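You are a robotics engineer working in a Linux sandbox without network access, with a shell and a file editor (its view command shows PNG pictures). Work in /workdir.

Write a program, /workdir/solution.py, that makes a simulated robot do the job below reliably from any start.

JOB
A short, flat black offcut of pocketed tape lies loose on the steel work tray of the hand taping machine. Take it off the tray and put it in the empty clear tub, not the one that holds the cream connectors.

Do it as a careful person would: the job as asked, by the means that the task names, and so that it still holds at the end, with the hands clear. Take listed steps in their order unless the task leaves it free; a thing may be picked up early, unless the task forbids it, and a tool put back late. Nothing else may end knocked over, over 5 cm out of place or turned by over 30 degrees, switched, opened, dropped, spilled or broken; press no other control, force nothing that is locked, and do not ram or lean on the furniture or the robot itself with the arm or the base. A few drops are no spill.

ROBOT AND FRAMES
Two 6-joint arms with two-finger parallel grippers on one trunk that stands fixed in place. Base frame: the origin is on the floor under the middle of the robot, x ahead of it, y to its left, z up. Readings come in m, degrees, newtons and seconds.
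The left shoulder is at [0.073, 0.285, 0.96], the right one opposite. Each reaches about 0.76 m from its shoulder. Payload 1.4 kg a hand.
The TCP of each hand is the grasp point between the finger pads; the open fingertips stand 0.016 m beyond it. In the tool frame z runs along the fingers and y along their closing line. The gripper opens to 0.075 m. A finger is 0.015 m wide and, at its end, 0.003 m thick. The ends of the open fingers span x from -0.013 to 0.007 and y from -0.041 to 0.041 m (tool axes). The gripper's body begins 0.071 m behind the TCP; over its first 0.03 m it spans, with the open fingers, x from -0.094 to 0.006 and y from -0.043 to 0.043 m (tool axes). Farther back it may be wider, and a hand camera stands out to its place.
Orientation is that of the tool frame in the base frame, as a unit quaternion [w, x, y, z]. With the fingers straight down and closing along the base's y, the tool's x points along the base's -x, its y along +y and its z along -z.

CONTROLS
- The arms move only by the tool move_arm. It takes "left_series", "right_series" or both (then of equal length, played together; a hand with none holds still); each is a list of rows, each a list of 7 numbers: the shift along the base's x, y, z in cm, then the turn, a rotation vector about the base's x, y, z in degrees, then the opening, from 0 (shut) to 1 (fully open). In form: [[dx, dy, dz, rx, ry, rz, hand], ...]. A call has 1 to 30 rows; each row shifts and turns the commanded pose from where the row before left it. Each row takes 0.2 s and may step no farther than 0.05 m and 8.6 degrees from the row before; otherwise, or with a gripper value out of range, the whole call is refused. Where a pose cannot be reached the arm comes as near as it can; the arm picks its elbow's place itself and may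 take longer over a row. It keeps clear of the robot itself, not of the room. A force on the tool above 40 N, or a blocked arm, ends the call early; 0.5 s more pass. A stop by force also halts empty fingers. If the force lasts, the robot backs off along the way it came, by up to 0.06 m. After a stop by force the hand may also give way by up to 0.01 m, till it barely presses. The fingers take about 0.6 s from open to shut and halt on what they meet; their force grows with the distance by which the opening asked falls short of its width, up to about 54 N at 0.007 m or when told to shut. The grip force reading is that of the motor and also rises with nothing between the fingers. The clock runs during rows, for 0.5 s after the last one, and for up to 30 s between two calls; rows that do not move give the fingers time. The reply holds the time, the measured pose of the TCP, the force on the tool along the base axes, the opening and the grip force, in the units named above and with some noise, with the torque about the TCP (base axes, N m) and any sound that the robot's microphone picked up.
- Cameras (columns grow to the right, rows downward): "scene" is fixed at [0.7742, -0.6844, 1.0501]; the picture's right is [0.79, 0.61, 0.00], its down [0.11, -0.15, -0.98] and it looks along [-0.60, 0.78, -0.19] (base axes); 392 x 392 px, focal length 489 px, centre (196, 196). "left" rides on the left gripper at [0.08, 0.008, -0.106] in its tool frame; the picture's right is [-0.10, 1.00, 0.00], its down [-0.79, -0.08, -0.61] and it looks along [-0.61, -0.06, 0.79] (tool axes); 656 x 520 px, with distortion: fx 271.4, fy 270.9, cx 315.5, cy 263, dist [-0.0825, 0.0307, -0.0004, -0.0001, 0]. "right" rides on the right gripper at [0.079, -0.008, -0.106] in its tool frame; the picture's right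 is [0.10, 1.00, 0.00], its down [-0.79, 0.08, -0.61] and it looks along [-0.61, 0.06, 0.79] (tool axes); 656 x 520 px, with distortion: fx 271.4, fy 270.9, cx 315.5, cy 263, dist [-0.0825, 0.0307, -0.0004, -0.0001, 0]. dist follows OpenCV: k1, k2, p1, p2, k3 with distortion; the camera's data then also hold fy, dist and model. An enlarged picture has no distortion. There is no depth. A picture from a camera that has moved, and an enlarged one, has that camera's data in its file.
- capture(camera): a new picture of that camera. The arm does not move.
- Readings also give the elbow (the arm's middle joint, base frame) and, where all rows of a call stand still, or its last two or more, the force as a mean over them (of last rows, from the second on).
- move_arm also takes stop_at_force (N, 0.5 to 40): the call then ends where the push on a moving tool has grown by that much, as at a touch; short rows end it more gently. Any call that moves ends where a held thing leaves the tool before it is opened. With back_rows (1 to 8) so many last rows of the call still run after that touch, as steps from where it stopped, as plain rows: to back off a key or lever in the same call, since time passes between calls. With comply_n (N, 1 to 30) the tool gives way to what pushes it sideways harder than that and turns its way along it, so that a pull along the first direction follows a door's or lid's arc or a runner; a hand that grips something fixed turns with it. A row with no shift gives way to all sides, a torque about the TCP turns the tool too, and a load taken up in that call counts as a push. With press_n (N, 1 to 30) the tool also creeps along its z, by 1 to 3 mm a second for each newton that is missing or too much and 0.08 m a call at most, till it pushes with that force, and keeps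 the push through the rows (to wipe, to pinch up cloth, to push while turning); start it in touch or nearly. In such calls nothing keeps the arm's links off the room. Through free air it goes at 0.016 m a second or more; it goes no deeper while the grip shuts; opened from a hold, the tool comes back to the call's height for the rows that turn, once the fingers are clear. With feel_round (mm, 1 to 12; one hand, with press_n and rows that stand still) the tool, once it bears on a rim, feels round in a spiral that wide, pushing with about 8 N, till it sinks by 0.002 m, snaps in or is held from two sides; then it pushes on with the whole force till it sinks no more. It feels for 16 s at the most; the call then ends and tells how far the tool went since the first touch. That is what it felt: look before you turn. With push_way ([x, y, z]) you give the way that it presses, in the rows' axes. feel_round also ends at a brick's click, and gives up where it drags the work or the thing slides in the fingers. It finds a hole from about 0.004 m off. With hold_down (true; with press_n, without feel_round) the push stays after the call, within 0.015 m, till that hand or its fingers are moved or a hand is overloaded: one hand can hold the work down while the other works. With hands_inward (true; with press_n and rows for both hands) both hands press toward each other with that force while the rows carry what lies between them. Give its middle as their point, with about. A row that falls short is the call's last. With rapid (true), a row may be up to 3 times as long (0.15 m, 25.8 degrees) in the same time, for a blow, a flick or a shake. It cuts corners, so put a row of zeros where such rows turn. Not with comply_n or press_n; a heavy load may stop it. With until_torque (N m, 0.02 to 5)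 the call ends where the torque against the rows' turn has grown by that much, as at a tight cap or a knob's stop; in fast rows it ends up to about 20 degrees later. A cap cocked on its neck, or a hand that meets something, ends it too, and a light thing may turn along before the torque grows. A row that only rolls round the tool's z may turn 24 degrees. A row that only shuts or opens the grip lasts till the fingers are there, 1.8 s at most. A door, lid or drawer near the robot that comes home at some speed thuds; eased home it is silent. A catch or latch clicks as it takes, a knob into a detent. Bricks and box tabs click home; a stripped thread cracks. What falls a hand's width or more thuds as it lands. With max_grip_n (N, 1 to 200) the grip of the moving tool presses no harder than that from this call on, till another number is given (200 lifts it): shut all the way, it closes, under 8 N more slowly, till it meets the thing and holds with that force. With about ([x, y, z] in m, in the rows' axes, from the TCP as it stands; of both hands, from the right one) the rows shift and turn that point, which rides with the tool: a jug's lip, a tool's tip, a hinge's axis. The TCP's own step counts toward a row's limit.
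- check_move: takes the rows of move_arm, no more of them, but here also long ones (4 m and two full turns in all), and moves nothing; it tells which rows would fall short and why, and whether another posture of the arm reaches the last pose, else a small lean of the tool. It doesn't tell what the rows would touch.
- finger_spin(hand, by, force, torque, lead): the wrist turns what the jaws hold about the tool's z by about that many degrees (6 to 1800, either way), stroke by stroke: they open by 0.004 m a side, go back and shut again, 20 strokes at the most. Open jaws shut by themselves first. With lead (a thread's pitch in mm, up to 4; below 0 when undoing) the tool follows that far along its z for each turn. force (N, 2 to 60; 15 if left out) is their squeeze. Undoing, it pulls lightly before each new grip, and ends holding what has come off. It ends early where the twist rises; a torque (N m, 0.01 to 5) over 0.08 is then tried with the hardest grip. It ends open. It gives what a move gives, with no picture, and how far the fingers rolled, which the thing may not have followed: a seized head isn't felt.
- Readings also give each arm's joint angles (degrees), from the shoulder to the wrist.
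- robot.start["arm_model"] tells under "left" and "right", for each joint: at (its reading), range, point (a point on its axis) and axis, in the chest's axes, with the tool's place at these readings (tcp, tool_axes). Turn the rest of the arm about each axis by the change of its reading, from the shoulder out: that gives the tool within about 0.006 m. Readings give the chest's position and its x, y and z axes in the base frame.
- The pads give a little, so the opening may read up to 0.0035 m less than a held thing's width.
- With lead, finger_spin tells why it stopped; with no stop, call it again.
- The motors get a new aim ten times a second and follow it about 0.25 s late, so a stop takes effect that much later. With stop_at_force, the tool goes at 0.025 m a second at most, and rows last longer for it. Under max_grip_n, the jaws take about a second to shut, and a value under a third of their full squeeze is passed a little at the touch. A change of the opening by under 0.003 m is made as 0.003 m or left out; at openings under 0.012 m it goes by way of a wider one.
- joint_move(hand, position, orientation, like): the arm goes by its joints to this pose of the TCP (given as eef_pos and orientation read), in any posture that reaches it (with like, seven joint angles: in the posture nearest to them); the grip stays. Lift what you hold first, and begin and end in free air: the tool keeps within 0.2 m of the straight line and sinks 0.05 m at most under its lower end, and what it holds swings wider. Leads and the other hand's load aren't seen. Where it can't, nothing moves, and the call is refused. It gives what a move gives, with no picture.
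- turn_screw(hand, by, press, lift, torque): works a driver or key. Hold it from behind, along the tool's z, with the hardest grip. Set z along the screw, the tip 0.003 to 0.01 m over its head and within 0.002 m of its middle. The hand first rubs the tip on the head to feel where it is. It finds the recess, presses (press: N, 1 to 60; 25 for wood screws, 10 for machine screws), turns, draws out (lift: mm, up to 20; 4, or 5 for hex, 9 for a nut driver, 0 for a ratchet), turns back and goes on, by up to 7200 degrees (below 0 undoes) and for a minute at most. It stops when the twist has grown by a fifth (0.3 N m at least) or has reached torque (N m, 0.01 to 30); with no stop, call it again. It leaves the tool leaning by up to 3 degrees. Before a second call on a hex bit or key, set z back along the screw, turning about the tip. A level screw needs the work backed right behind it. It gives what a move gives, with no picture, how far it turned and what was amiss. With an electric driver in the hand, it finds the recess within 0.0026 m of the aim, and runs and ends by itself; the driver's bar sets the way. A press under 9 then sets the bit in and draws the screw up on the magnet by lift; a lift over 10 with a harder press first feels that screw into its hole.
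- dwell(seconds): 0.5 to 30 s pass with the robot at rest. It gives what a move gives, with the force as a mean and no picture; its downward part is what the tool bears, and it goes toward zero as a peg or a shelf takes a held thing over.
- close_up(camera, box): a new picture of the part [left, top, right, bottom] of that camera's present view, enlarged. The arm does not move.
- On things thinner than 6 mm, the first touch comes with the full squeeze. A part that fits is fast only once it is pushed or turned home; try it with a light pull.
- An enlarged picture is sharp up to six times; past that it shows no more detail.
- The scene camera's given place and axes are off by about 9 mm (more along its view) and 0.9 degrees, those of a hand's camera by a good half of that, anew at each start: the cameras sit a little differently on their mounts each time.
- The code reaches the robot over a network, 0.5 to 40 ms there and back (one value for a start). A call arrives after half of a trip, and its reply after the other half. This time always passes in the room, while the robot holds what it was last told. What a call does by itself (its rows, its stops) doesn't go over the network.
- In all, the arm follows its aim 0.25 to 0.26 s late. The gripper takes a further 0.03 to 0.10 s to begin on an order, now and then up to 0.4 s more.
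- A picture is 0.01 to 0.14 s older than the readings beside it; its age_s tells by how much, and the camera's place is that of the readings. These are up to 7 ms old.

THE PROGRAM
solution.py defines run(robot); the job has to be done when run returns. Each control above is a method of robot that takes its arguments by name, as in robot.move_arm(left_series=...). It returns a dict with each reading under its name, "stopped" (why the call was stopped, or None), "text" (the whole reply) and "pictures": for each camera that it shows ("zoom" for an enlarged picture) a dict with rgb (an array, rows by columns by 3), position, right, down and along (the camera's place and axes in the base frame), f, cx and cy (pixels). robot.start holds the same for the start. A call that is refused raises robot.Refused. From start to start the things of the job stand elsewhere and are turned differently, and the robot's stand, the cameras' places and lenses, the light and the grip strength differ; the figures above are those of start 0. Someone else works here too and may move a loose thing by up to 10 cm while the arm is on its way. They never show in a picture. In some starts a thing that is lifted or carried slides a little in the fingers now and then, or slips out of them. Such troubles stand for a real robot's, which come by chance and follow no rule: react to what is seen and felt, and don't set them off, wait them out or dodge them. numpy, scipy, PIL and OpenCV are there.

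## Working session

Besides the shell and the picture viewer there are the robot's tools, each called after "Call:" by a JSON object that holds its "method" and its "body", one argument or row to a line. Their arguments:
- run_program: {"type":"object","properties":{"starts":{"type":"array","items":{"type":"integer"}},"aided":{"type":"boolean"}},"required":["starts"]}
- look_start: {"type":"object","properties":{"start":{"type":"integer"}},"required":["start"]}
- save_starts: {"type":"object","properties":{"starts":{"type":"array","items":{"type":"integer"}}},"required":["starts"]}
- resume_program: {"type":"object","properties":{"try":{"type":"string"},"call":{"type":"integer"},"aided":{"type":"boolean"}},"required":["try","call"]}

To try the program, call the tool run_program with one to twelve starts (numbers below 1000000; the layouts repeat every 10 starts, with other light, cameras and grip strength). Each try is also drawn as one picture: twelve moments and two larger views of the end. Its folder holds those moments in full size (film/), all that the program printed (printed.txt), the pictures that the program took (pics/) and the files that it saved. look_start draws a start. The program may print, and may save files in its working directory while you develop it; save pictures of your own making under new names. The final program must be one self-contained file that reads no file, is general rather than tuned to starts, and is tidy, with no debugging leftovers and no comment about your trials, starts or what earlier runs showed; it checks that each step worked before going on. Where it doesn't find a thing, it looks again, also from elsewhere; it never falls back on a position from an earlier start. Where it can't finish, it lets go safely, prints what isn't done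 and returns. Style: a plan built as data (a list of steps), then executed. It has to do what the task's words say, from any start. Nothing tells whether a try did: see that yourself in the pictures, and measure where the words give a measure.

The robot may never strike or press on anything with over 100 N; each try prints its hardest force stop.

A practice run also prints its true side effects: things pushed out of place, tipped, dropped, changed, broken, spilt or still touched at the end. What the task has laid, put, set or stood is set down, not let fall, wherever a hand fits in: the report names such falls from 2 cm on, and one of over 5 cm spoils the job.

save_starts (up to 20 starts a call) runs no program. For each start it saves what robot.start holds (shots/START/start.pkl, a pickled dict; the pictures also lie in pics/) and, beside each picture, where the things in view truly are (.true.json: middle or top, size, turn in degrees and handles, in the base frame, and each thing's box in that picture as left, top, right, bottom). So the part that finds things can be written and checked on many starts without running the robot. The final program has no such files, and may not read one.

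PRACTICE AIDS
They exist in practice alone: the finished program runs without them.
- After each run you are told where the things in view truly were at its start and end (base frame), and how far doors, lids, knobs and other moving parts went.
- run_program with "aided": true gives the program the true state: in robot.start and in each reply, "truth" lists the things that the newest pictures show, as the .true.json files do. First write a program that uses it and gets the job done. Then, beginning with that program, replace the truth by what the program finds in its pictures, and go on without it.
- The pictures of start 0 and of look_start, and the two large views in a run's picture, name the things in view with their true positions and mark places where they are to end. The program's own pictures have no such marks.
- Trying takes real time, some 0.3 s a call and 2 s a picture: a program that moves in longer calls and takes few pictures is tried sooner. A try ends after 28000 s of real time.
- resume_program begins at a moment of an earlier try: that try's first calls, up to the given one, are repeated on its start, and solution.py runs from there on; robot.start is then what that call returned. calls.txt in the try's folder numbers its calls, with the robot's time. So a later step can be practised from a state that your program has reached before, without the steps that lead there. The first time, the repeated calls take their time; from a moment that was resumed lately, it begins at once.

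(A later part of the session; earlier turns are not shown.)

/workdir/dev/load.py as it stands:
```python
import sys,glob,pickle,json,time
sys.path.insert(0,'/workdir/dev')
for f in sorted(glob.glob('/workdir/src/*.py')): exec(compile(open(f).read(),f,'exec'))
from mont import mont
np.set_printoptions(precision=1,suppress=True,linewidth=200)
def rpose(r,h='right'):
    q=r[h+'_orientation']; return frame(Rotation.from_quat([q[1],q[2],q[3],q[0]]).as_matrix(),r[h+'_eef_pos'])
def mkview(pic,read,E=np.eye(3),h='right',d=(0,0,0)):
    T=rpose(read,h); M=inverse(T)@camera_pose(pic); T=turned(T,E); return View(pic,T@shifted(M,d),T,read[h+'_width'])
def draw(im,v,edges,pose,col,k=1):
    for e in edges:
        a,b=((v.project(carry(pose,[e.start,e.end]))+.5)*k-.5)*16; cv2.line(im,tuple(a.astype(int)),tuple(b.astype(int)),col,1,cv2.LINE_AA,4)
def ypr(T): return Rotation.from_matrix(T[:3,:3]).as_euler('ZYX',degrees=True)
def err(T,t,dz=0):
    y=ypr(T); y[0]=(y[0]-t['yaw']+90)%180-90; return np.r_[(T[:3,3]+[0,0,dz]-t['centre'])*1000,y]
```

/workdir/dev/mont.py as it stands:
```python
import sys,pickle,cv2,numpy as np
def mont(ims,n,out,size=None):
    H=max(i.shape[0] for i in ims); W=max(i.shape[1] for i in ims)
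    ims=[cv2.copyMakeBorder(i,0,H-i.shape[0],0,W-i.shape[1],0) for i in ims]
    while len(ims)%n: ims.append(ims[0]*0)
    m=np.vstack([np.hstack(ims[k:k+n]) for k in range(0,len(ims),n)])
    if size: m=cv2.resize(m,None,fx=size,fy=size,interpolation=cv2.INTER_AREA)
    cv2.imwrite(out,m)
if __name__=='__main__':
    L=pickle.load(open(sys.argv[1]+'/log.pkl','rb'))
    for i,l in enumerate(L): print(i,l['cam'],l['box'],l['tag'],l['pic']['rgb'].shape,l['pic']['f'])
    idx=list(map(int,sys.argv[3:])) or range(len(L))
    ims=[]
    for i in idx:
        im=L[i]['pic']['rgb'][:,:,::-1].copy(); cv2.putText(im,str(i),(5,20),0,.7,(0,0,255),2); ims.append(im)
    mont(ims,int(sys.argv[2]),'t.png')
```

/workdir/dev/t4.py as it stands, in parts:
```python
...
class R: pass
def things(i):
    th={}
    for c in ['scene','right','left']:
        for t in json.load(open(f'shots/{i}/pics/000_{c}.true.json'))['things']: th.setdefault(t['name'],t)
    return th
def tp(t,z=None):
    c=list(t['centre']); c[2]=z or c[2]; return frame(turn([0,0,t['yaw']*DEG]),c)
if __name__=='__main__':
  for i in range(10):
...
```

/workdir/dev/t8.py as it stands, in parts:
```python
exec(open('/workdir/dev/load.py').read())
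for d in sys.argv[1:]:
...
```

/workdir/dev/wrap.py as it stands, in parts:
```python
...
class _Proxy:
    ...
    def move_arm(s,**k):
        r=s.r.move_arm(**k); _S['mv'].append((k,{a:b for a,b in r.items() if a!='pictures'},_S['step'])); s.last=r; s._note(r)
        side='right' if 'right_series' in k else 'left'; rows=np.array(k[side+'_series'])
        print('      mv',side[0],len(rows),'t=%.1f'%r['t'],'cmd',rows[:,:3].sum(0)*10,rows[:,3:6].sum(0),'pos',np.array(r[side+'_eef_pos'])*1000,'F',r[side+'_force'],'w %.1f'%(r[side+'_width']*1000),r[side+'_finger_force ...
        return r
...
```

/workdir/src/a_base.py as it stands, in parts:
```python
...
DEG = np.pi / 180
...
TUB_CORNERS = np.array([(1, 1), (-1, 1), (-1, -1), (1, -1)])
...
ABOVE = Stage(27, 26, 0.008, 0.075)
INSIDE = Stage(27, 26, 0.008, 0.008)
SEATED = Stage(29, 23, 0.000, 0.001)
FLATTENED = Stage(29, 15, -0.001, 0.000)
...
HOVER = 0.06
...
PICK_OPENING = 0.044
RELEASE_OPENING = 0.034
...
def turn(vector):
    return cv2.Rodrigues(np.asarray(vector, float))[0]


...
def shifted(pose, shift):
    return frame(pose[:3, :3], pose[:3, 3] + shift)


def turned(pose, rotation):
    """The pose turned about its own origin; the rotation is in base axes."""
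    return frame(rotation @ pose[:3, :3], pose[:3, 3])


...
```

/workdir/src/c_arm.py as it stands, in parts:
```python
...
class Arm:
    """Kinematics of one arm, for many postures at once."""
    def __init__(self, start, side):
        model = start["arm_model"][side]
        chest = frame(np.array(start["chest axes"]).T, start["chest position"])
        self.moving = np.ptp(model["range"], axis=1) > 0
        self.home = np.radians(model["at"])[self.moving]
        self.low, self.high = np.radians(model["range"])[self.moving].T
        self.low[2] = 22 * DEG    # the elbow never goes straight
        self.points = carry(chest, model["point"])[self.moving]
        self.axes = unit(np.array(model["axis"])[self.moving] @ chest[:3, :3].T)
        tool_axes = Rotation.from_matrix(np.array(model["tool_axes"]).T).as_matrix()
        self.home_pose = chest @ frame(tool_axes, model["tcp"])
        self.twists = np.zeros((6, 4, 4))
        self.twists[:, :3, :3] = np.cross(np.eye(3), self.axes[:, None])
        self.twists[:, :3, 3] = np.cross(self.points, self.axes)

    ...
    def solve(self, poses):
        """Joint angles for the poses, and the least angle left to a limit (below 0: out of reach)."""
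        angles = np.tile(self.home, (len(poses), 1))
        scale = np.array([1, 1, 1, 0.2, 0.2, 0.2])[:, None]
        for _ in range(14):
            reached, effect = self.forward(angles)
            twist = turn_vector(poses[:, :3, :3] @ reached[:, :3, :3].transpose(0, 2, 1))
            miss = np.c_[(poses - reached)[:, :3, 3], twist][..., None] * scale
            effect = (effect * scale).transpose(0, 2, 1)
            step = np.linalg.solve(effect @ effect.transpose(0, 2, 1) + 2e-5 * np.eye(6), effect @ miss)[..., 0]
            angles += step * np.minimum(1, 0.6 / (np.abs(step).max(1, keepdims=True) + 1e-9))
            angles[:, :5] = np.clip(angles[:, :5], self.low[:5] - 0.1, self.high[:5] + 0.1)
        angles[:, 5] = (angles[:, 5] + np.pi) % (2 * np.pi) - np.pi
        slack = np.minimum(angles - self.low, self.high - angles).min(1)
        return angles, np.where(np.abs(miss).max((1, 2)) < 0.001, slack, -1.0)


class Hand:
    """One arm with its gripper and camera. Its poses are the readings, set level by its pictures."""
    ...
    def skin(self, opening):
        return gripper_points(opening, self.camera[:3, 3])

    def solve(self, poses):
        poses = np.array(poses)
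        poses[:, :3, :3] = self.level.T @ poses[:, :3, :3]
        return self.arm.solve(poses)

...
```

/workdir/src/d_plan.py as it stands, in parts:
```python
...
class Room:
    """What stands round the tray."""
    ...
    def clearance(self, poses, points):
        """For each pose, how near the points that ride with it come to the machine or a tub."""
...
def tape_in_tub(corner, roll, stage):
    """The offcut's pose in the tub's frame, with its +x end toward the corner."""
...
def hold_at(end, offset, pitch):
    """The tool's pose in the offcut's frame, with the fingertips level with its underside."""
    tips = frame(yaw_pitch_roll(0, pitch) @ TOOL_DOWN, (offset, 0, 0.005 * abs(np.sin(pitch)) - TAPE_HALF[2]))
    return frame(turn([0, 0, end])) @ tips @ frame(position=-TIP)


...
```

View /workdir/runs/009_start22/film.png

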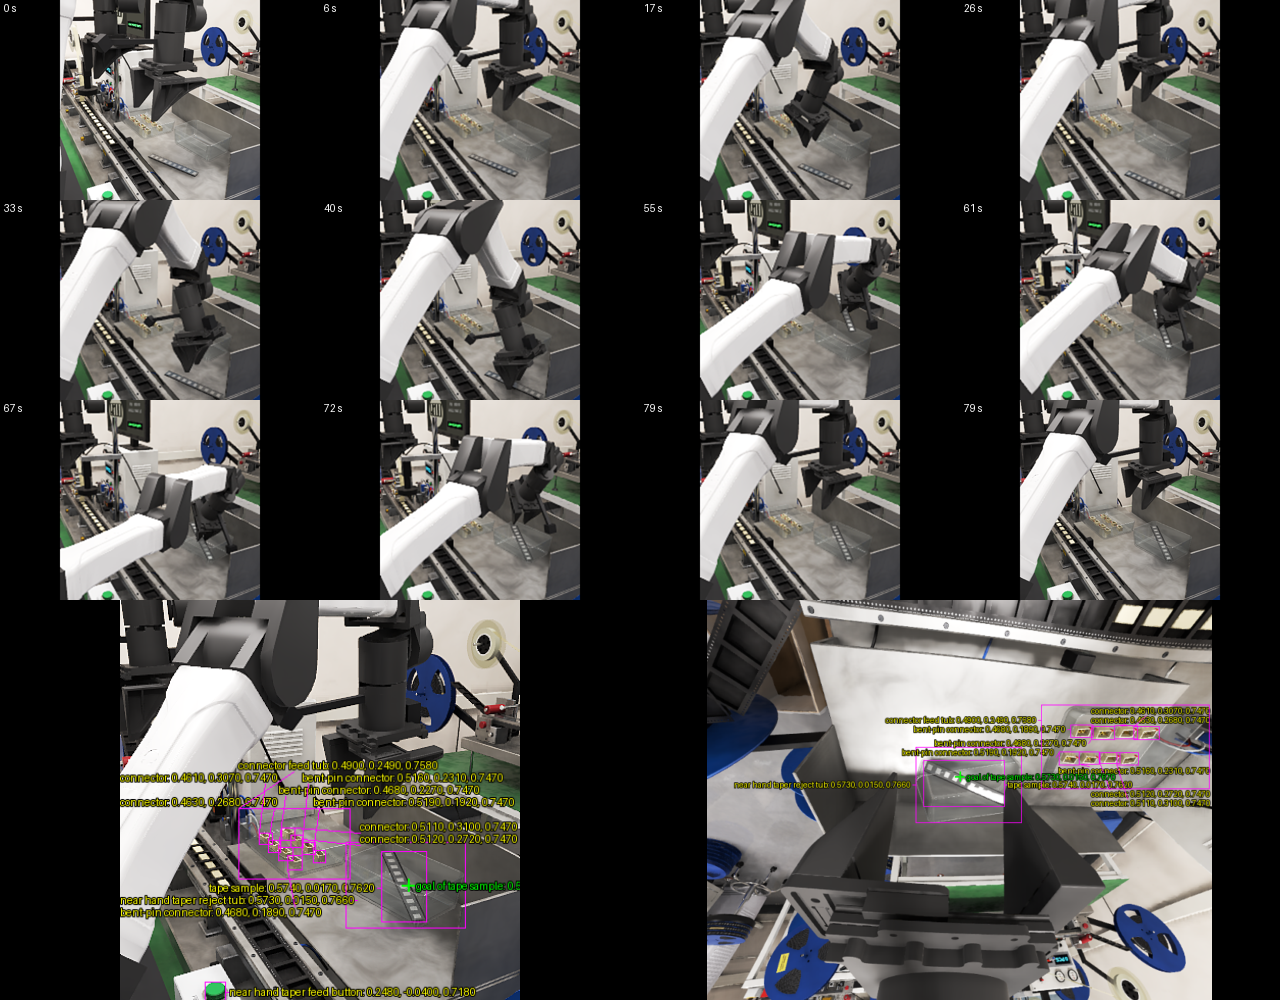

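```bash
cd /workdir && cat > dev/t10.py <<'E'
exec(open('/workdir/dev/t4.py').read().split("if __name__")[0])
ST=[ABOVE,INSIDE,SEATED,FLATTENED._replace(slope=17)]
for i in range(10):
    r=R(); r.start=pickle.load(open(f'shots/{i}/start.pkl','rb')); th=things(i)
    for side in sys.argv[1:]:
        h=Hand(r,side); room=Room(np.array(th['near hand taper feed button']['handles'][0])); room.tub=tp(th['near hand taper reject tub'],.736); room.connector_tub=tp(th['connector feed tub'],.736)
        tape=tp(th['tape sample']); skin=h.skin(RELEASE_OPENING)[::2]
        res=[]
        for pitch in (-8,0,8,16,24,32):
          for off in (-45,-30,-15,0,15,30,45):
            take=-9
            for end in (0,np.pi):
                g=tape@hold_at(end,off/1000,pitch*DEG); ps=[g,shifted(g,(0,0,HOVER))]
                take=max(take,min(h.solve(ps)[1].min()/DEG*1.5,room.clearance(ps,h.skin(PICK_OPENING)).min()*1000))
            if take<5: continue
            for way in (0,np.pi):
                hold=hold_at(way,off/1000,pitch*DEG)
                ch=list(itertools.product(TUB_CORNERS,np.arange(-24,25,8)*DEG))
                poses=np.array([[room.tub@tape_in_tub(c,ro,st)@hold for st in ST] for c,ro in ch])
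                j=h.solve(poses.reshape(-1,4,4))[1].reshape(len(ch),-1).min(1)/DEG
                for (c,ro),w,jj in zip(ch,poses,j):
                    if jj>4:
                        cl=room.clearance(w[1:],skin).min()*1000
                        res.append((min(take,cl,jj*1.5)-abs(ro/DEG)/8-abs(off)/30,'A' if way else 'B',pitch,off,take,jj,cl,ro/DEG,ypr(w[1])[0]%360-180,((w[1]@h.camera)[2,3]-.796)*1000))
        res.sort(reverse=True)
        print('layout',i,side)
        for name,f in (('A',lambda x:x[1]=='A'),('Bhigh',lambda x:x[1]=='B' and x[-1]>40)):
            for x in [x for x in res if f(x)][:2]: print('   sc%5.1f %s p%3d off%4d take%3.0f j%3.0f cl%3.0f roll%4.0f yaw%5.0f cam%4.0f'%x)
E
time python3 dev/t10.py right
```

```text
layout 0 right
   sc 15.3 A p 16 off  30 take 17 j 11 cl 16 roll   0 yaw  123 cam 136
   sc 15.1 A p 16 off  30 take 17 j 16 cl 16 roll   0 yaw   69 cam 136
   sc 10.3 B p  8 off   0 take 10 j 40 cl 13 roll   0 yaw  -57 cam  45
   sc  9.3 B p  8 off   0 take 10 j 25 cl 19 roll   8 yaw  -56 cam  47
layout 1 right
   sc  7.9 A p  8 off  45 take 11 j 26 cl 13 roll -16 yaw  111 cam 149
   sc  7.4 A p 24 off  15 take 10 j 23 cl 11 roll -16 yaw  115 cam 123
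   sc 10.3 B p 16 off -45 take 16 j 55 cl 15 roll  24 yaw   63 cam  46
   sc 10.3 B p  8 off -45 take 14 j 32 cl 14 roll  16 yaw   58 cam  66
layout 2 right
   sc  9.2 A p 16 off  45 take 16 j 13 cl 14 roll -24 yaw  135 cam 142
   sc  8.4 A p 24 off  30 take 12 j 12 cl 13 roll -24 yaw  138 cam 128
   sc 17.9 B p 16 off -30 take 30 j 15 cl 20 roll   8 yaw   77 cam  42
   sc 11.7 B p 16 off -30 take 30 j 32 cl 15 roll  16 yaw   80 cam  41
layout 3 right
   sc 10.5 A p 24 off   0 take 24 j 14 cl 12 roll  16 yaw  -72 cam 112
   sc  9.6 A p 16 off  30 take 13 j 15 cl 13 roll -16 yaw  118 cam 138
   sc 14.9 B p 16 off -30 take 17 j 37 cl 20 roll   8 yaw   63 cam  41
   sc 13.3 B p  8 off -15 take 16 j 25 cl 15 roll   8 yaw   61 cam  53
layout 4 right
   sc  8.5 A p 32 off   0 take 15 j 14 cl 10 roll -16 yaw   85 cam 106
   sc  8.2 A p 16 off  15 take 13 j  6 cl 11 roll  -8 yaw  133 cam 131
   sc 13.9 B p -8 off -15 take 16 j 22 cl 16 roll  16 yaw   75 cam  87
   sc 12.9 B p  0 off -30 take 15 j 11 cl 15 roll   8 yaw   77 cam  77
layout 5 right
   sc 10.8 A p 16 off  15 take 13 j  9 cl 12 roll   8 yaw  -76 cam 129
   sc 10.7 A p  8 off  30 take 13 j 11 cl 13 roll   8 yaw  -75 cam 141
   sc  7.4 B p  8 off -15 take 10 j 46 cl 11 roll  16 yaw   55 cam  52
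   sc  7.4 B p  8 off -15 take 10 j 22 cl 11 roll -16 yaw  -77 cam  48
layout 6 right
   sc 11.7 A p 24 off  15 take 16 j  9 cl 14 roll  -8 yaw  130 cam 122
   sc 10.5 A p 24 off   0 take 21 j 25 cl 12 roll  16 yaw  -59 cam 112
   sc 13.3 B p  8 off -15 take 15 j 28 cl 17 roll  -8 yaw  -54 cam  51
   sc 11.9 B p  0 off   0 take 15 j 24 cl 13 roll  -8 yaw  -53 cam  62
layout 7 right
   sc 16.4 A p 16 off  30 take 23 j 14 cl 18 roll  -8 yaw  116 cam 138
   sc 15.5 A p 24 off  30 take 17 j 13 cl 18 roll  -8 yaw  117 cam 129
   sc 15.3 B p 16 off -30 take 17 j 57 cl 20 roll   8 yaw   63 cam  41
   sc 14.5 B p  8 off -15 take 16 j 11 cl 17 roll  -8 yaw  -67 cam  51
layout 8 right
   sc  6.9 A p 16 off  45 take 12 j  8 cl 14 roll -24 yaw  121 cam 142
   sc  3.9 A p 24 off  30 take  9 j  5 cl 13 roll -24 yaw  124 cam 128
   sc 11.2 B p 16 off -30 take 14 j 20 cl 15 roll  16 yaw   66 cam  41
   sc 10.3 B p 16 off -45 take 17 j 19 cl 15 roll  24 yaw   68 cam  46
layout 9 right
   sc 14.7 A p 16 off  15 take 15 j 12 cl 16 roll   0 yaw  -81 cam 129
   sc 14.1 A p  8 off  30 take 15 j 12 cl 17 roll   0 yaw  -81 cam 142
   sc 16.1 B p  8 off   0 take 17 j 44 cl 19 roll   8 yaw  100 cam  47
   sc 15.8 B p  8 off -15 take 16 j 25 cl 19 roll   0 yaw   99 cam  52
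real	0m27.562s
user	0m27.681s
sys	0m0.080s
```

```bash
cd /workdir && cat > dev/t11.py <<'E'
exec(open('/workdir/dev/load.py').read())
import matplotlib; matplotlib.use('Agg'); import matplotlib.pyplot as plt
def series(run):
    s=int(run.split('start')[1]); st=pickle.load(open(f'shots/{s if s<20 else s%10}/start.pkl','rb'))
    arm=Arm(st,'right'); mv=pickle.load(open(run+'/mv.pkl','rb'))
    C=None; out=[]
    for k,r,step in mv:
        if 'right_series' not in k:
            C=rpose(r) if C is None else C; q0=np.radians(r['right_joint angles'])[arm.moving]; continue
        if C is None: continue
        for row in k['right_series']:
            C=shifted(turned(C,turn(np.array(row[3:6])*DEG)),np.array(row[:3])/100)
        T=rpose(r)
        if r['stopped']: C=T.copy()
        q,sl=arm.solve(np.array([C,T]))
        out.append(dict(t=r['t'],qc=q[0],qm=q[1],qr=np.radians(r['right_joint angles'])[arm.moving],C=C,T=T,F=r['right_force'],step=step,stopped=r['stopped'],slack=sl[0]))
    return out
if __name__=='__main__':
    runs=sys.argv[1:]
    fig,ax=plt.subplots(len(runs),6,figsize=(18,2.6*len(runs)))
    for a,run in zip(ax,runs):
        o=series(run); qc=np.array([x['qc'] for x in o])/DEG; qm=np.array([x['qm'] for x in o])/DEG
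        for j in range(6):
            d=np.diff(qm[:,j]); a[j].scatter(np.clip(d,-6,6),(qc-qm)[1:,j],c=np.arange(len(d)),s=12); a[j].grid(); a[j].set_title(run[-7:]+' j%d'%j,fontsize=8); a[j].set_ylim(-8,8)
    plt.tight_layout(); plt.savefig('t.png',dpi=90)
E
python3 -c "import matplotlib" && python3 dev/t11.py runs/009_start2{0,2,3,8}
```

```text
Traceback (most recent call last):
  File "<string>", line 1, in <module>
    import matplotlib
ModuleNotFoundError: No module named 'matplotlib'
```

View /workdir/t.png

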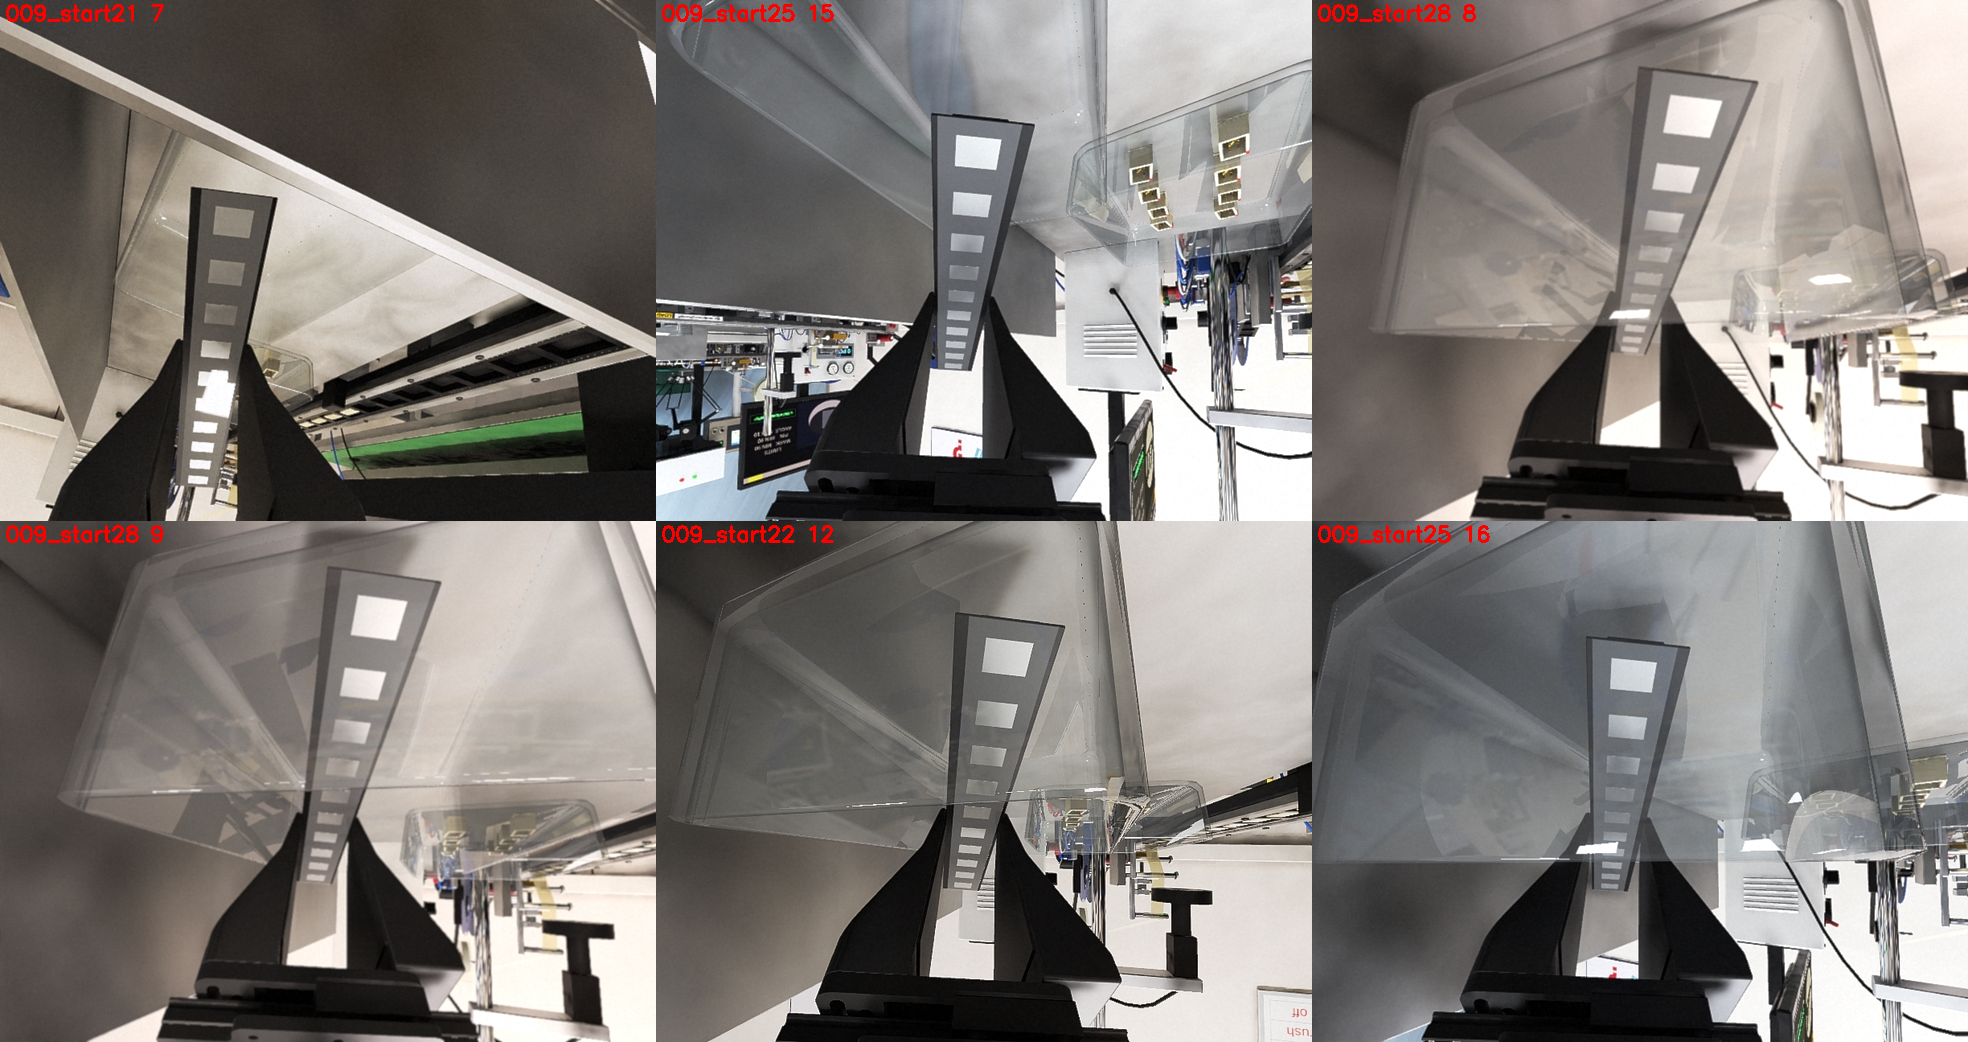

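```bash
cd /workdir && python3 - <<'E'
s=open('dev/t11.py').read()
s=s.replace("import matplotlib; matplotlib.use('Agg'); import matplotlib.pyplot as plt\n","")
s=s[:s.index("if __name__")]+'''if __name__=='__main__':
    np.set_printoptions(formatter={'float':lambda v:'%5.1f'%v})
    for run in sys.argv[1:]:
        o=series(run); print(run)
        for a,b in zip(o,o[1:]): print(b['step'][:6].ljust(6),'dq',np.clip((b['qm']-a['qm'])/DEG,-99,99),'lead',(b['qc']-b['qm'])/DEG,'F',np.array(b['F']),'q2 %.0f'%(b['qm'][2]/DEG))
'''
open('dev/t11.py','w').write(s)
E
python3 dev/t11.py runs/009_start22 runs/009_start20
```

```text
runs/009_start22
line u dq [  3.1   6.2  19.5 -22.0 -22.3 -99.0] lead [  0.2   0.7   0.1  -0.2  -0.4  -0.3] F [ -0.4  -1.0   1.5] q2 72
line u dq [ -0.1  -1.0  -2.8   5.5  -0.1  -0.1] lead [  0.2  -0.6  -1.4   0.9  -0.3  -0.1] F [  2.8   0.4  -1.2] q2 69
line u dq [  0.1  -0.9  -2.5   1.7  -0.1   0.1] lead [  0.2  -0.7  -0.8   0.5  -0.1  -0.1] F [ -0.9  -1.6  -2.1] q2 66
survey dq [ -1.9   1.2 -28.2  23.3  23.1  99.0] lead [ -0.0   0.2   0.4  -0.1   0.5   0.5] F [ -5.4  -3.2  -1.2] q2 38
line u dq [ -3.2  -4.9  47.0 -28.6  22.9  63.8] lead [ -0.2  -1.1   0.6  -0.3   0.4   0.4] F [  4.9   2.8  -1.5] q2 85
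line u dq [ -0.5  -0.4   4.3  -6.1   0.6  -1.0] lead [ -0.2  -0.7   0.1   0.0   0.4  -0.1] F [  3.8   2.2  -1.0] q2 90
line u dq [ -0.0   0.2   0.3  -1.9  -0.0  -0.1] lead [ -0.2   1.1   0.3  -0.3   0.5  -0.5] F [ -0.5   0.5   1.7] q2 90
line u dq [ -0.0   2.2   0.3  -0.4   0.2  -0.5] lead [ -0.2   0.7  -0.0  -0.1   0.4  -0.4] F [ -1.1  -0.3   1.2] q2 90
line u dq [ -0.0   0.1  -0.5   0.4   0.0  -0.1] lead [ -0.2   0.1   0.3  -0.3   0.2  -0.1] F [  0.3   0.0   1.5] q2 90
grip t dq [  0.0   1.7   1.2  -3.8  -0.1   0.0] lead [ -0.0   1.0   0.7  -1.1   0.2   0.2] F [ -1.6   0.1   4.8] q2 91
grip t dq [  0.1  -0.1   0.2  -0.2   0.0   0.1] lead [  0.1   1.5   0.7  -1.2   0.1   0.4] F [  2.3   2.1   5.2] q2 91
grip t dq [  0.0  -0.2   0.5  -0.6   0.1   0.2] lead [  0.0   1.7   0.3  -0.5  -0.0   0.2] F [ -2.8  -0.4   5.9] q2 92
lift t dq [  0.0  -6.0  -2.9  11.5   0.0  -0.1] lead [  0.0  -0.7  -1.1   0.6  -0.1   0.3] F [ -0.2  -0.8  -0.7] q2 89
lift t dq [ -0.1  -2.0  -2.2   1.3  -0.0   0.2] lead [  0.1  -0.4  -1.2   0.9  -0.1   0.2] F [ -0.7  -1.7  -1.8] q2 86
bring  dq [ -4.9  28.0 -52.0 -11.4 -61.2 -99.0] lead [ -0.2   1.6  -2.5   1.3  -0.7  -0.5] F [-10.6  -4.8   0.0] q2 34
lower  dq [  0.3  -4.1  11.4  -6.9  -0.3  -0.6] lead [  0.2  -0.5  -0.5  -0.4  -0.3   0.1] F [ 12.1   4.2  -1.9] q2 46
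lower  dq [  0.2  -0.9  -0.6  -0.9   0.0   0.6] lead [  0.4  -1.2   1.0  -0.7   0.1   0.0] F [ 14.0   6.3   0.0] q2 45
lower  dq [  0.3   1.3  10.3 -12.5   0.3   0.1] lead [  0.3   0.8   0.1  -0.2   0.1  -0.1] F [ -2.5  -2.5   2.2] q2 55
lower  dq [ -0.0   1.8   0.1  -0.3   0.0  -0.1] lead [  0.2   1.2  -1.4   0.8   0.0  -0.1] F [ -4.4  -2.4   2.0] q2 56
seat i dq [ -0.8   3.2  -6.9  10.2  -1.5  -7.3] lead [ -0.1   1.3  -1.8   1.3   0.0  -0.3] F [ -8.5  -3.8   1.2] q2 49
seat i dq [  1.2  11.9 -30.6  18.4   5.4  -1.4] lead [  0.5   4.1  -1.8   5.0   1.3  -0.2] F [ -4.9  -3.9   5.0] q2 18
seat i dq [ -0.0   1.4   2.4   1.3  -0.2   0.1] lead [  0.0   0.0   0.0   0.0   0.0   0.0] F [  3.4   2.2  -0.2] q2 20
seat i dq [  0.1   0.8  -1.2   1.0   0.4  -0.1] lead [ -0.1  -0.8   1.2  -1.0  -0.4   0.1] F [  1.9   1.3   0.5] q2 19
seat i dq [  0.8 -13.4  13.1   0.1   0.2   0.6] lead [  0.1  -1.6   1.9  -1.1  -0.2   0.4] F [ 10.4   4.0   0.4] q2 32
survey dq [  5.7 -23.3  14.5  25.0  32.0  77.0] lead [  0.6   0.3  -2.7   1.2   1.2   0.1] F [ 11.7   5.7   2.7] q2 47
runs/009_start20
line u dq [ -2.9  -4.2  42.2 -35.0  15.7  70.1] lead [ -0.3  -0.7   0.1   0.0   0.2   0.2] F [  0.1   2.3  -0.4] q2 114
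line u dq [ -2.7  -0.2   4.4  -5.7   0.0  -1.6] lead [ -0.1  -0.4   0.1  -0.1   0.1   0.1] F [  1.5   2.5  -0.2] q2 118
line u dq [ -0.1   1.4   0.8  -3.4  -0.1  -0.1] lead [ -0.2   0.6   0.0   0.1  -0.0  -0.2] F [  0.7   0.4   1.5] q2 119
line u dq [  0.0   1.3  -0.1   0.6  -0.1  -0.3] lead [ -0.2   0.4   0.0  -0.2   0.0  -0.1] F [ -3.1  -0.5   1.4] q2 119
grip t dq [ -0.0   2.7   0.8  -4.1   0.1  -0.1] lead [ -0.3   1.8   0.5  -2.1  -0.1   0.1] F [  0.5   1.4   9.1] q2 120
grip t dq [ -0.0   0.2   0.0  -0.2  -0.0  -0.0] lead [ -0.4   2.6   0.7  -3.1  -0.2   0.2] F [ -1.1   2.0  12.0] q2 120
grip t dq [ -0.0  -0.1   0.1   0.5  -0.2  -0.3] lead [ -0.4   2.7   0.6  -3.6   0.0   0.4] F [ -0.2   1.4  13.0] q2 120
lift t dq [ -0.1  -8.2  -3.1  11.8  -0.0   0.5] lead [ -0.3  -0.5  -0.3  -0.1   0.1  -0.1] F [ -0.6  -0.9  -1.4] q2 117
lift t dq [  0.1  -2.2  -2.0   3.9  -0.0  -0.5] lead [ -0.3  -0.5  -0.4  -0.1   0.1  -0.1] F [ -2.8  -2.5  -1.5] q2 115
bring  dq [  6.5  23.5 -41.5  18.1  26.9  -7.4] lead [ -0.2   1.0  -1.0   0.7   0.4   0.2] F [  2.0   2.8   0.1] q2 73
lower  dq [ -0.5  -1.1   5.1  -2.2   1.7  -0.5] lead [ -0.3  -0.7  -0.3   0.1   0.3   0.2] F [  0.5   0.9   0.3] q2 78
lower  dq [ -0.3  -1.6   0.6  -0.7   0.1  -0.1] lead [ -0.2  -0.6  -0.4   0.2   0.1   0.3] F [ -2.3  -2.6  -1.7] q2 79
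lower  dq [ -0.1   5.1   5.2 -11.3  -0.2   0.3] lead [  0.0   0.3   0.2  -0.1   0.1   0.2] F [ -7.2  -5.7   0.6] q2 84
lower  dq [  0.3   1.2  -0.1  -0.1   0.0  -0.0] lead [ -0.0   0.2   0.5  -0.1  -0.0   0.1] F [  3.5   2.6  -0.2] q2 84
seat i dq [ -0.5  -3.2   7.5 -10.6  -2.3  -8.5] lead [ -0.1  -0.2   0.5   0.9  -1.4  -0.3] F [  1.2   1.1   1.6] q2 91
seat i dq [ -0.0  -0.1   0.2   1.1  -1.9  -0.4] lead [ -0.1  -0.4   0.4   0.8  -0.9  -0.3] F [  2.3   1.4   0.7] q2 92
seat i dq [  0.1   0.0  -0.1   0.7   0.1   0.1] lead [ -0.1  -0.7   0.3   0.1  -0.5  -0.4] F [ -0.6   0.8  -1.6] q2 92
seat i dq [ -2.8  -0.9  -0.3  -0.8  -6.4  -3.8] lead [ -0.7   0.3  -0.2  -0.4  -2.1  -0.3] F [ -1.8   0.5   1.5] q2 91
seat i dq [ -0.7  -0.0  -0.3  -0.0  -1.5  -0.2] lead [ -0.7   1.4  -0.3  -0.9  -2.1  -0.1] F [ -1.8  -0.4   4.7] q2 91
seat i dq [ -0.1   0.4  -0.6   0.2  -0.3   0.0] lead [ -0.5   2.0   0.0  -1.6  -1.9   0.2] F [ -5.8  -1.4   5.9] q2 90
seat i dq [  1.9   0.7  -0.3   0.5   3.2   3.7] lead [  0.4   1.4   0.3  -0.5  -0.1   0.2] F [ -1.1  -2.1   2.9] q2 90
seat i dq [  0.8   0.1   0.0   0.1   1.5   0.2] lead [  0.4   0.8   0.5   0.8   0.3   0.2] F [  2.8   0.6   2.2] q2 90
seat i dq [  0.3  -0.1   0.2   1.2   0.4   0.3] lead [  0.2   0.4   0.4   0.9   0.3  -0.1] F [  2.8   1.7   1.0] q2 90
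seat i dq [ -2.9  -0.0  -0.1  -0.9  -7.2  -4.2] lead [ -0.5   0.5  -0.1   0.9  -0.9  -0.3] F [ -0.1   1.8   0.9] q2 90
seat i dq [ -0.7   0.1  -0.6   0.5  -1.4  -0.2] lead [ -0.5   0.6  -0.2   0.6  -0.7   0.1] F [ -1.4   0.4   0.4] q2 90
releas dq [ -0.2  -0.0   0.1  -0.1  -0.2   0.0] lead [ -0.3   0.6  -0.3   0.8  -0.5   0.0] F [ -1.4   0.7   0.4] q2 90
releas dq [ -0.1  -5.3  -5.9  13.2  -0.1  -0.1] lead [ -0.2  -1.0  -0.3   0.4  -0.4   0.1] F [  1.3   1.9  -2.8] q2 84
releas dq [  0.0  -1.6  -0.6   0.0   0.0   0.3] lead [ -0.2  -0.8   0.0   0.1  -0.4  -0.1] F [  4.4   2.8  -0.8] q2 83
check  dq [  5.1  -5.5 -14.7  24.5 -28.3 -46.1] lead [  0.2  -0.7  -0.7   0.4  -0.2  -0.0] F [  0.0  -0.8  -2.9] q2 68
```

```bash
cd /workdir && cat > dev/t12.py <<'E'
exec(open('/workdir/dev/t11.py').read().split("if __name__")[0])
np.set_printoptions(formatter={'float':lambda v:'%5.2f'%v})
runs=sorted(glob.glob('runs/00[789]_*'))
allF=[]
for run in runs:
    try: o=series(run)
    except Exception as e: print(run,e); continue
    rows=[]
    for a,b in zip(o,o[1:]):
        if b['step'][:4] in('grip','seat','rele') or b['stopped'] or abs(b['F'][2])>4 or b['qm'][2]<40*DEG: continue
        rows.append(np.r_[(b['qm']-a['qm'])/DEG,(b['qc']-b['qm'])/DEG]); 
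    allF+=[(b['F'][2],b['step'][:4],b['qm'][2]/DEG) for b in o]
    rows=np.array(rows); out=[]
    for j in range(6):
        p=rows[(rows[:,j]>.3)&(rows[:,j]<9),6+j]; m=rows[(rows[:,j]<-.3)&(rows[:,j]>-9),6+j]
        f=lambda x:'%5.2f~%.2f'%(np.median(x),np.std(x)) if len(x) else '          '
        out.append(f(p)+f(m))
    print(run[5:].ljust(11),'|'.join(out))
for st in sorted({s for _,s,_ in allF}):
    x=np.array([f for f,s,_ in allF if s==st]); print(st,len(x),np.percentile(x,[0,5,50,95,99,100]))
E
python3 dev/t12.py
```

```text
runs/007_start0 [Errno 2] No such file or directory: 'runs/007_start0/mv.pkl'
runs/007_start2 [Errno 2] No such file or directory: 'runs/007_start2/mv.pkl'
runs/007_start3 [Errno 2] No such file or directory: 'runs/007_start3/mv.pkl'
runs/007_start5 [Errno 2] No such file or directory: 'runs/007_start5/mv.pkl'
runs/007_start8 [Errno 2] No such file or directory: 'runs/007_start8/mv.pkl'
runs/007_start9 [Errno 2] No such file or directory: 'runs/007_start9/mv.pkl'
runs/008_start6 [Errno 2] No such file or directory: 'runs/008_start6/mv.pkl'
runs/008_start9 [Errno 2] No such file or directory: 'runs/008_start9/mv.pkl'
009_start20 -0.05~0.15-0.27~0.07| 0.36~0.17-0.62~0.09| 0.04~0.25-0.35~0.03|-0.16~0.06 0.09~0.12| 0.34~0.00          |-0.10~0.00 0.08~0.13
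009_start21  0.10~0.12-0.26~0.08| 0.76~1.42-0.87~1.42| 0.44~1.11-0.15~0.37|-0.17~0.45-0.53~0.21| 0.19~0.01-0.40~0.11| 0.09~0.00-0.32~0.05
009_start22  0.39~0.22-0.23~0.01| 0.76~0.24-0.71~0.25| 0.05~0.06-0.93~0.89| 0.70~0.50-0.18~0.45| 0.25~0.19          | 0.03~0.00-0.13~0.18
009_start23  0.12~0.08-0.21~0.04| 0.57~0.26-1.04~0.31| 0.23~0.40-0.46~0.44| 0.15~0.29-0.22~0.32| 0.32~0.17-0.21~0.35| 0.13~0.14-0.27~0.32
009_start24  0.25~0.08-0.04~0.02| 0.48~0.08-0.49~0.37| 0.56~0.43-0.57~0.17| 0.19~0.14-0.74~0.36| 0.54~0.02-0.40~0.00| 0.37~0.13          
009_start25  0.47~0.15 0.01~0.13| 0.67~1.33-1.02~1.20| 0.07~2.52-1.01~2.60| 2.79~2.99-0.12~2.96| 0.25~1.04-0.74~0.92| 0.57~0.18 0.11~0.36
009_start27  0.20~0.04          | 0.80~0.18-0.79~0.06| 0.01~0.29-0.69~0.11| 0.28~0.31-0.36~0.21|          -0.33~0.11|                    
009_start28  0.12~1.08 1.12~2.08| 0.81~19.09-0.44~19.15|-9.69~18.94-12.30~12.31| 0.33~24.35-0.19~30.72| 0.48~7.59 8.62~4.49| 0.01~1.42-3.01~1.15
brin 110 [-2.90 -2.30  0.30  3.08  4.18  5.40]
chec 6 [-2.90 -2.75  1.05  1.85  1.89  1.90]
grip 67 [-0.30  1.50  6.10  8.45 12.34 13.00]
lift 46 [-3.90 -3.27 -2.10 -0.97 -0.75 -0.70]
line 100 [-3.00 -1.20  1.10  2.52 18.55 23.70]
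lowe 43 [-2.90 -2.37  0.30  5.20  6.00  6.50]
rele 18 [-2.80 -2.38 -0.80  0.76  1.03  1.10]
seat 75 [-2.50 -2.03  1.50 14.59 16.98 17.20]
surv 27 [-4.40 -4.15 -1.70  1.47  2.39  2.70]
```

```bash
cd /workdir && python3 - <<'E'
exec(open('/workdir/dev/t11.py').read().split("if __name__")[0])
np.set_printoptions(formatter={'float':lambda v:'%5.1f'%v})
for run in ('runs/009_start28','runs/009_start25'):
    o=series(run); mv=[m for m in pickle.load(open(run+'/mv.pkl','rb')) if 'right_series' in m[0]]
    n=0
    for k,(a,b) in enumerate(zip(o,o[1:])):
        if np.abs(b['qc']-b['qm']).max()>5*DEG and n<3:
            n+=1; print(run,k,b['step'][:6].ljust(6),'dq',np.clip((b['qm']-a['qm'])/DEG,-99,99),'lead',(b['qc']-b['qm'])/DEG,'q',b['qm']/DEG,(b['C']-b['T'])[:3,3]*1000)
            print('   ',mv[len(mv)-len(o)+k+1][1]['text'][:400].replace('\n',' '))
import re,collections
c=collections.Counter()
for run in glob.glob('runs/009*'):
    for k,r,s in pickle.load(open(run+'/mv.pkl','rb')): c[re.sub(r'[-\d.]+','#',r['text'].split('\n')[0])[:230]]+=1
for k,v in c.most_common(8): print(v,k)
E
```

```text
runs/009_start28 20 seat i dq [  0.6   6.7 -14.9  10.9   2.2  -0.3] lead [  1.0  19.9  -3.1  22.4   3.7  -0.5] q [ 25.5  82.2  19.4  48.1  58.1 -36.0] [ -2.6  -1.5 -21.2]
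    t: 54.2 left_eef_pos: [0.2207, 0.2507, 0.9997] left_orientation: [0.037, -0.008, 0.999, -0.019] left_force: [0.3, -0.8, -0.2] left_ft_torque: [0.07, 0.02, 0.1] left_width: 0.075 left_finger_force: 0.1 left_joint angles: [12.5, -17.5, 0.0, 114.3, 78.6, 88.9, 13.5] left_elbow: [0.002, 0.313, 1.2121] right_eef_pos: [0.5896, 0.0255, 0.7896] right_orientation: [0.274, -0.536, 0.761, 0.241] right_force:
runs/009_start28 21 seat i dq [  0.4   0.4  -1.2   1.7   1.6  -0.2] lead [  1.8  26.8  -1.9  43.9   6.0  -1.4] q [ 25.9  82.6  18.2  49.8  59.7 -36.2] [  4.7   4.4 -29.3]
    t: 55.9 left_eef_pos: [0.2207, 0.2507, 0.9996] left_orientation: [0.037, -0.008, 0.999, -0.019] left_force: [1.6, -0.9, 0.2] left_ft_torque: [0.03, 0.01, 0.02] left_width: 0.075 left_finger_force: 0.0 left_joint angles: [12.5, -17.5, 0.0, 114.3, 78.6, 88.9, 13.5] left_elbow: [0.002, 0.313, 1.2121] right_eef_pos: [0.5875, 0.0242, 0.7891] right_orientation: [0.267, -0.538, 0.766, 0.23] right_force: 
runs/009_start28 22 seat i dq [  0.0   1.0  -1.9   1.5   0.1  -0.1] lead [  2.6  28.0   0.0  42.4   8.0  -2.4] q [ 25.9  83.6  16.3  51.3  59.8 -36.3] [ 12.2  10.4 -38.5]
    t: 56.6 left_eef_pos: [0.2207, 0.2507, 0.9996] left_orientation: [0.037, -0.008, 0.999, -0.019] left_force: [0.2, -0.3, 1.7] left_ft_torque: [0.08, -0.01, 0.03] left_width: 0.075 left_finger_force: 0.0 left_joint angles: [12.5, -17.5, 0.0, 114.3, 78.6, 88.9, 13.5] left_elbow: [0.002, 0.313, 1.2121] right_eef_pos: [0.5873, 0.0241, 0.7902] right_orientation: [0.266, -0.539, 0.766, 0.229] right_force
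runs/009_start25 3 line u dq [ -0.0   0.1   0.4  -0.6  -0.0  -0.1] lead [ -0.8   5.6   2.3  -6.1  -1.8  -1.5] q [ 32.2  49.7  71.9  48.1  84.5 -42.1] [ -2.2  -3.9 -53.2]
    t: 22.8 left_eef_pos: [0.2207, 0.2504, 1.0011] left_orientation: [0.038, 0.045, 0.998, -0.014] left_force: [1.0, -0.7, 1.2] left_ft_torque: [0.08, -0.04, 0.02] left_width: 0.0751 left_finger_force: 0.0 left_joint angles: [14.1, -17.2, 0.0, 113.7, 78.9, 89.3, 8.9] left_elbow: [0.0039, 0.314, 1.2119] right_eef_pos: [0.4666, -0.0594, 0.809] right_orientation: [0.093, -0.604, 0.79, 0.04] right_force: 
runs/009_start25 4 line u dq [ -0.6   0.8  -0.8  -2.7   0.2  -0.9] lead [ -0.7   7.7   2.8  -5.3  -2.7  -1.2] q [ 31.7  50.5  71.2  45.4  84.6 -43.0] [-17.3  -8.5 -73.1]
    t: 24.1 left_eef_pos: [0.2206, 0.2504, 1.0011] left_orientation: [0.038, 0.045, 0.998, -0.014] left_force: [1.2, -1.9, 0.4] left_ft_torque: [0.03, 0.03, 0.07] left_width: 0.0751 left_finger_force: 0.0 left_joint angles: [14.1, -17.2, 0.0, 113.8, 78.9, 89.3, 8.9] left_elbow: [0.0039, 0.314, 1.2119] right_eef_pos: [0.4818, -0.0568, 0.8071] right_orientation: [0.117, -0.606, 0.786, 0.035] right_force
runs/009_start25 8 survey dq [  0.7  -0.2 -24.7  25.2   4.3  75.4] lead [ -0.1   2.8  -7.4   6.0  -0.1   0.1] q [ 32.6  48.2  39.1  82.0  89.7  32.6] [ -3.0  -2.6   8.8]
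    t: 33.3 left_eef_pos: [0.2206, 0.2504, 1.001] left_orientation: [0.038, 0.045, 0.998, -0.014] left_force: [-0.5, 0.4, 0.2] left_ft_torque: [-0.02, 0.04, 0.02] left_width: 0.0751 left_finger_force: 0.1 left_joint angles: [14.1, -17.2, 0.0, 113.8, 78.9, 89.3, 8.9] left_elbow: [0.0039, 0.314, 1.2119] right_eef_pos: [0.4399, -0.0276, 0.9641] right_orientation: [0.077, 0.0, 0.996, 0.052] right_force: [
500 t: #
```

```bash
cd /workdir && cp -r src src_v1 && python3 - <<'E'
s=open('src/c_arm.py').read()
s=s.replace("self.low[2] = 22 * DEG    # the elbow never goes straight","self.low[2] = 28 * DEG    # a nearly straight elbow steers badly")
s=s.replace("slack = np.minimum(angles - self.low, self.high - angles).min(1)","slack = (np.minimum(angles - self.low, self.high - angles) * (1, 1, 0.45, 1, 1, 1)).min(1)")
open('src/c_arm.py','w').write(s)
s=open('dev/t10.py').read()
s=s.replace("FLATTENED._replace(slope=17)","FLATTENED._replace(slope=16)").replace("(-45,-30,-15,0,15,30,45)","(-40,-30,-20,-10,0,15,30)").replace("min(take,cl,jj*1.5)","min(take,cl,jj*1.5,15)").replace("x[-1]>40","x[-1]>30").replace("[:2]: print","[:1]: print").replace("print('layout',i,side)","").replace("print('   sc","print(i,side[0],'   sc")
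open('dev/t10.py','w').write(s)
E
time python3 dev/t10.py right left
```

```text
0 r    sc 14.4 A p 16 off  15 take 15 j 13 cl 16 roll   0 yaw   69 cam 130
0 r    sc 10.3 B p  8 off   0 take 10 j 26 cl 11 roll   0 yaw  -57 cam  45
1 r    sc  7.4 A p 24 off  15 take 10 j 10 cl 11 roll -16 yaw  115 cam 123
1 r    sc 10.1 B p  8 off -40 take 15 j 12 cl 13 roll  16 yaw   58 cam  64
1 l    sc -3.7 B p  8 off  30 take 12 j  5 cl  0 roll -24 yaw  -75 cam  31
2 r    sc  4.9 A p 24 off  30 take 12 j  6 cl 12 roll -24 yaw  138 cam 128
2 r    sc 10.8 B p 16 off -30 take 29 j 10 cl 14 roll  16 yaw   80 cam  41
2 l    sc  8.3 A p 32 off  30 take 12 j 10 cl 14 roll  24 yaw -118 cam 119
2 l    sc 12.0 B p 16 off -20 take 17 j 11 cl 14 roll  -8 yaw  -55 cam  37
3 r    sc  6.5 A p 24 off  30 take 11 j 15 cl 12 roll -24 yaw  124 cam 128
3 r    sc 13.1 B p 16 off -20 take 22 j 15 cl 15 roll   8 yaw   63 cam  36
3 l    sc  6.1 B p 16 off -20 take 22 j  8 cl  9 roll -16 yaw  -72 cam  38
4 r    sc  7.2 A p  8 off  30 take  9 j  7 cl 11 roll  -8 yaw  132 cam 143
4 r    sc 11.3 B p  0 off -30 take 15 j 11 cl 14 roll  16 yaw   77 cam  77
5 r    sc  7.8 A p 32 off -10 take 12 j 12 cl 10 roll  16 yaw  -82 cam  97
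5 r    sc  6.9 B p  8 off -20 take 10 j 16 cl 13 roll  16 yaw   55 cam  54
6 r    sc 10.4 A p 24 off -10 take 21 j 10 cl 13 roll  16 yaw  -59 cam 108
6 r    sc 13.3 B p 16 off -20 take 17 j 12 cl 15 roll  -8 yaw  -56 cam  35
6 l    sc  5.3 B p 16 off -10 take  9 j 12 cl  9 roll -24 yaw -115 cam  31
7 r    sc 12.0 A p 24 off  30 take 17 j 16 cl 18 roll -16 yaw  120 cam 130
7 r    sc 13.3 B p 16 off -20 take 21 j 24 cl 15 roll   8 yaw   63 cam  37
7 l    sc  7.6 A p 16 off  15 take 20 j 10 cl 10 roll -16 yaw   64 cam 127
7 l    sc 14.7 B p 16 off -10 take 24 j 14 cl 15 roll   0 yaw  -66 cam  32
8 r    sc  2.4 A p 24 off -10 take 12 j  5 cl  6 roll  24 yaw  -76 cam 105
8 r    sc  7.6 B p 16 off -10 take 12 j  6 cl 10 roll   8 yaw   63 cam  32
8 l    sc  7.9 A p 24 off  30 take 19 j 13 cl 12 roll  24 yaw -130 cam 129
9 r    sc 14.0 A p  8 off  30 take 15 j 11 cl 16 roll   0 yaw  -81 cam 142
9 r    sc 14.7 B p 16 off -10 take 16 j 27 cl 16 roll   0 yaw   45 cam  31
9 l    sc  6.0 A p 16 off  30 take  9 j  6 cl 12 roll  16 yaw -139 cam 139
9 l    sc 14.7 B p 16 off -10 take 20 j 11 cl 16 roll   0 yaw  -81 cam  31
real	0m48.632s
user	0m48.075s
sys	0m0.141s
```

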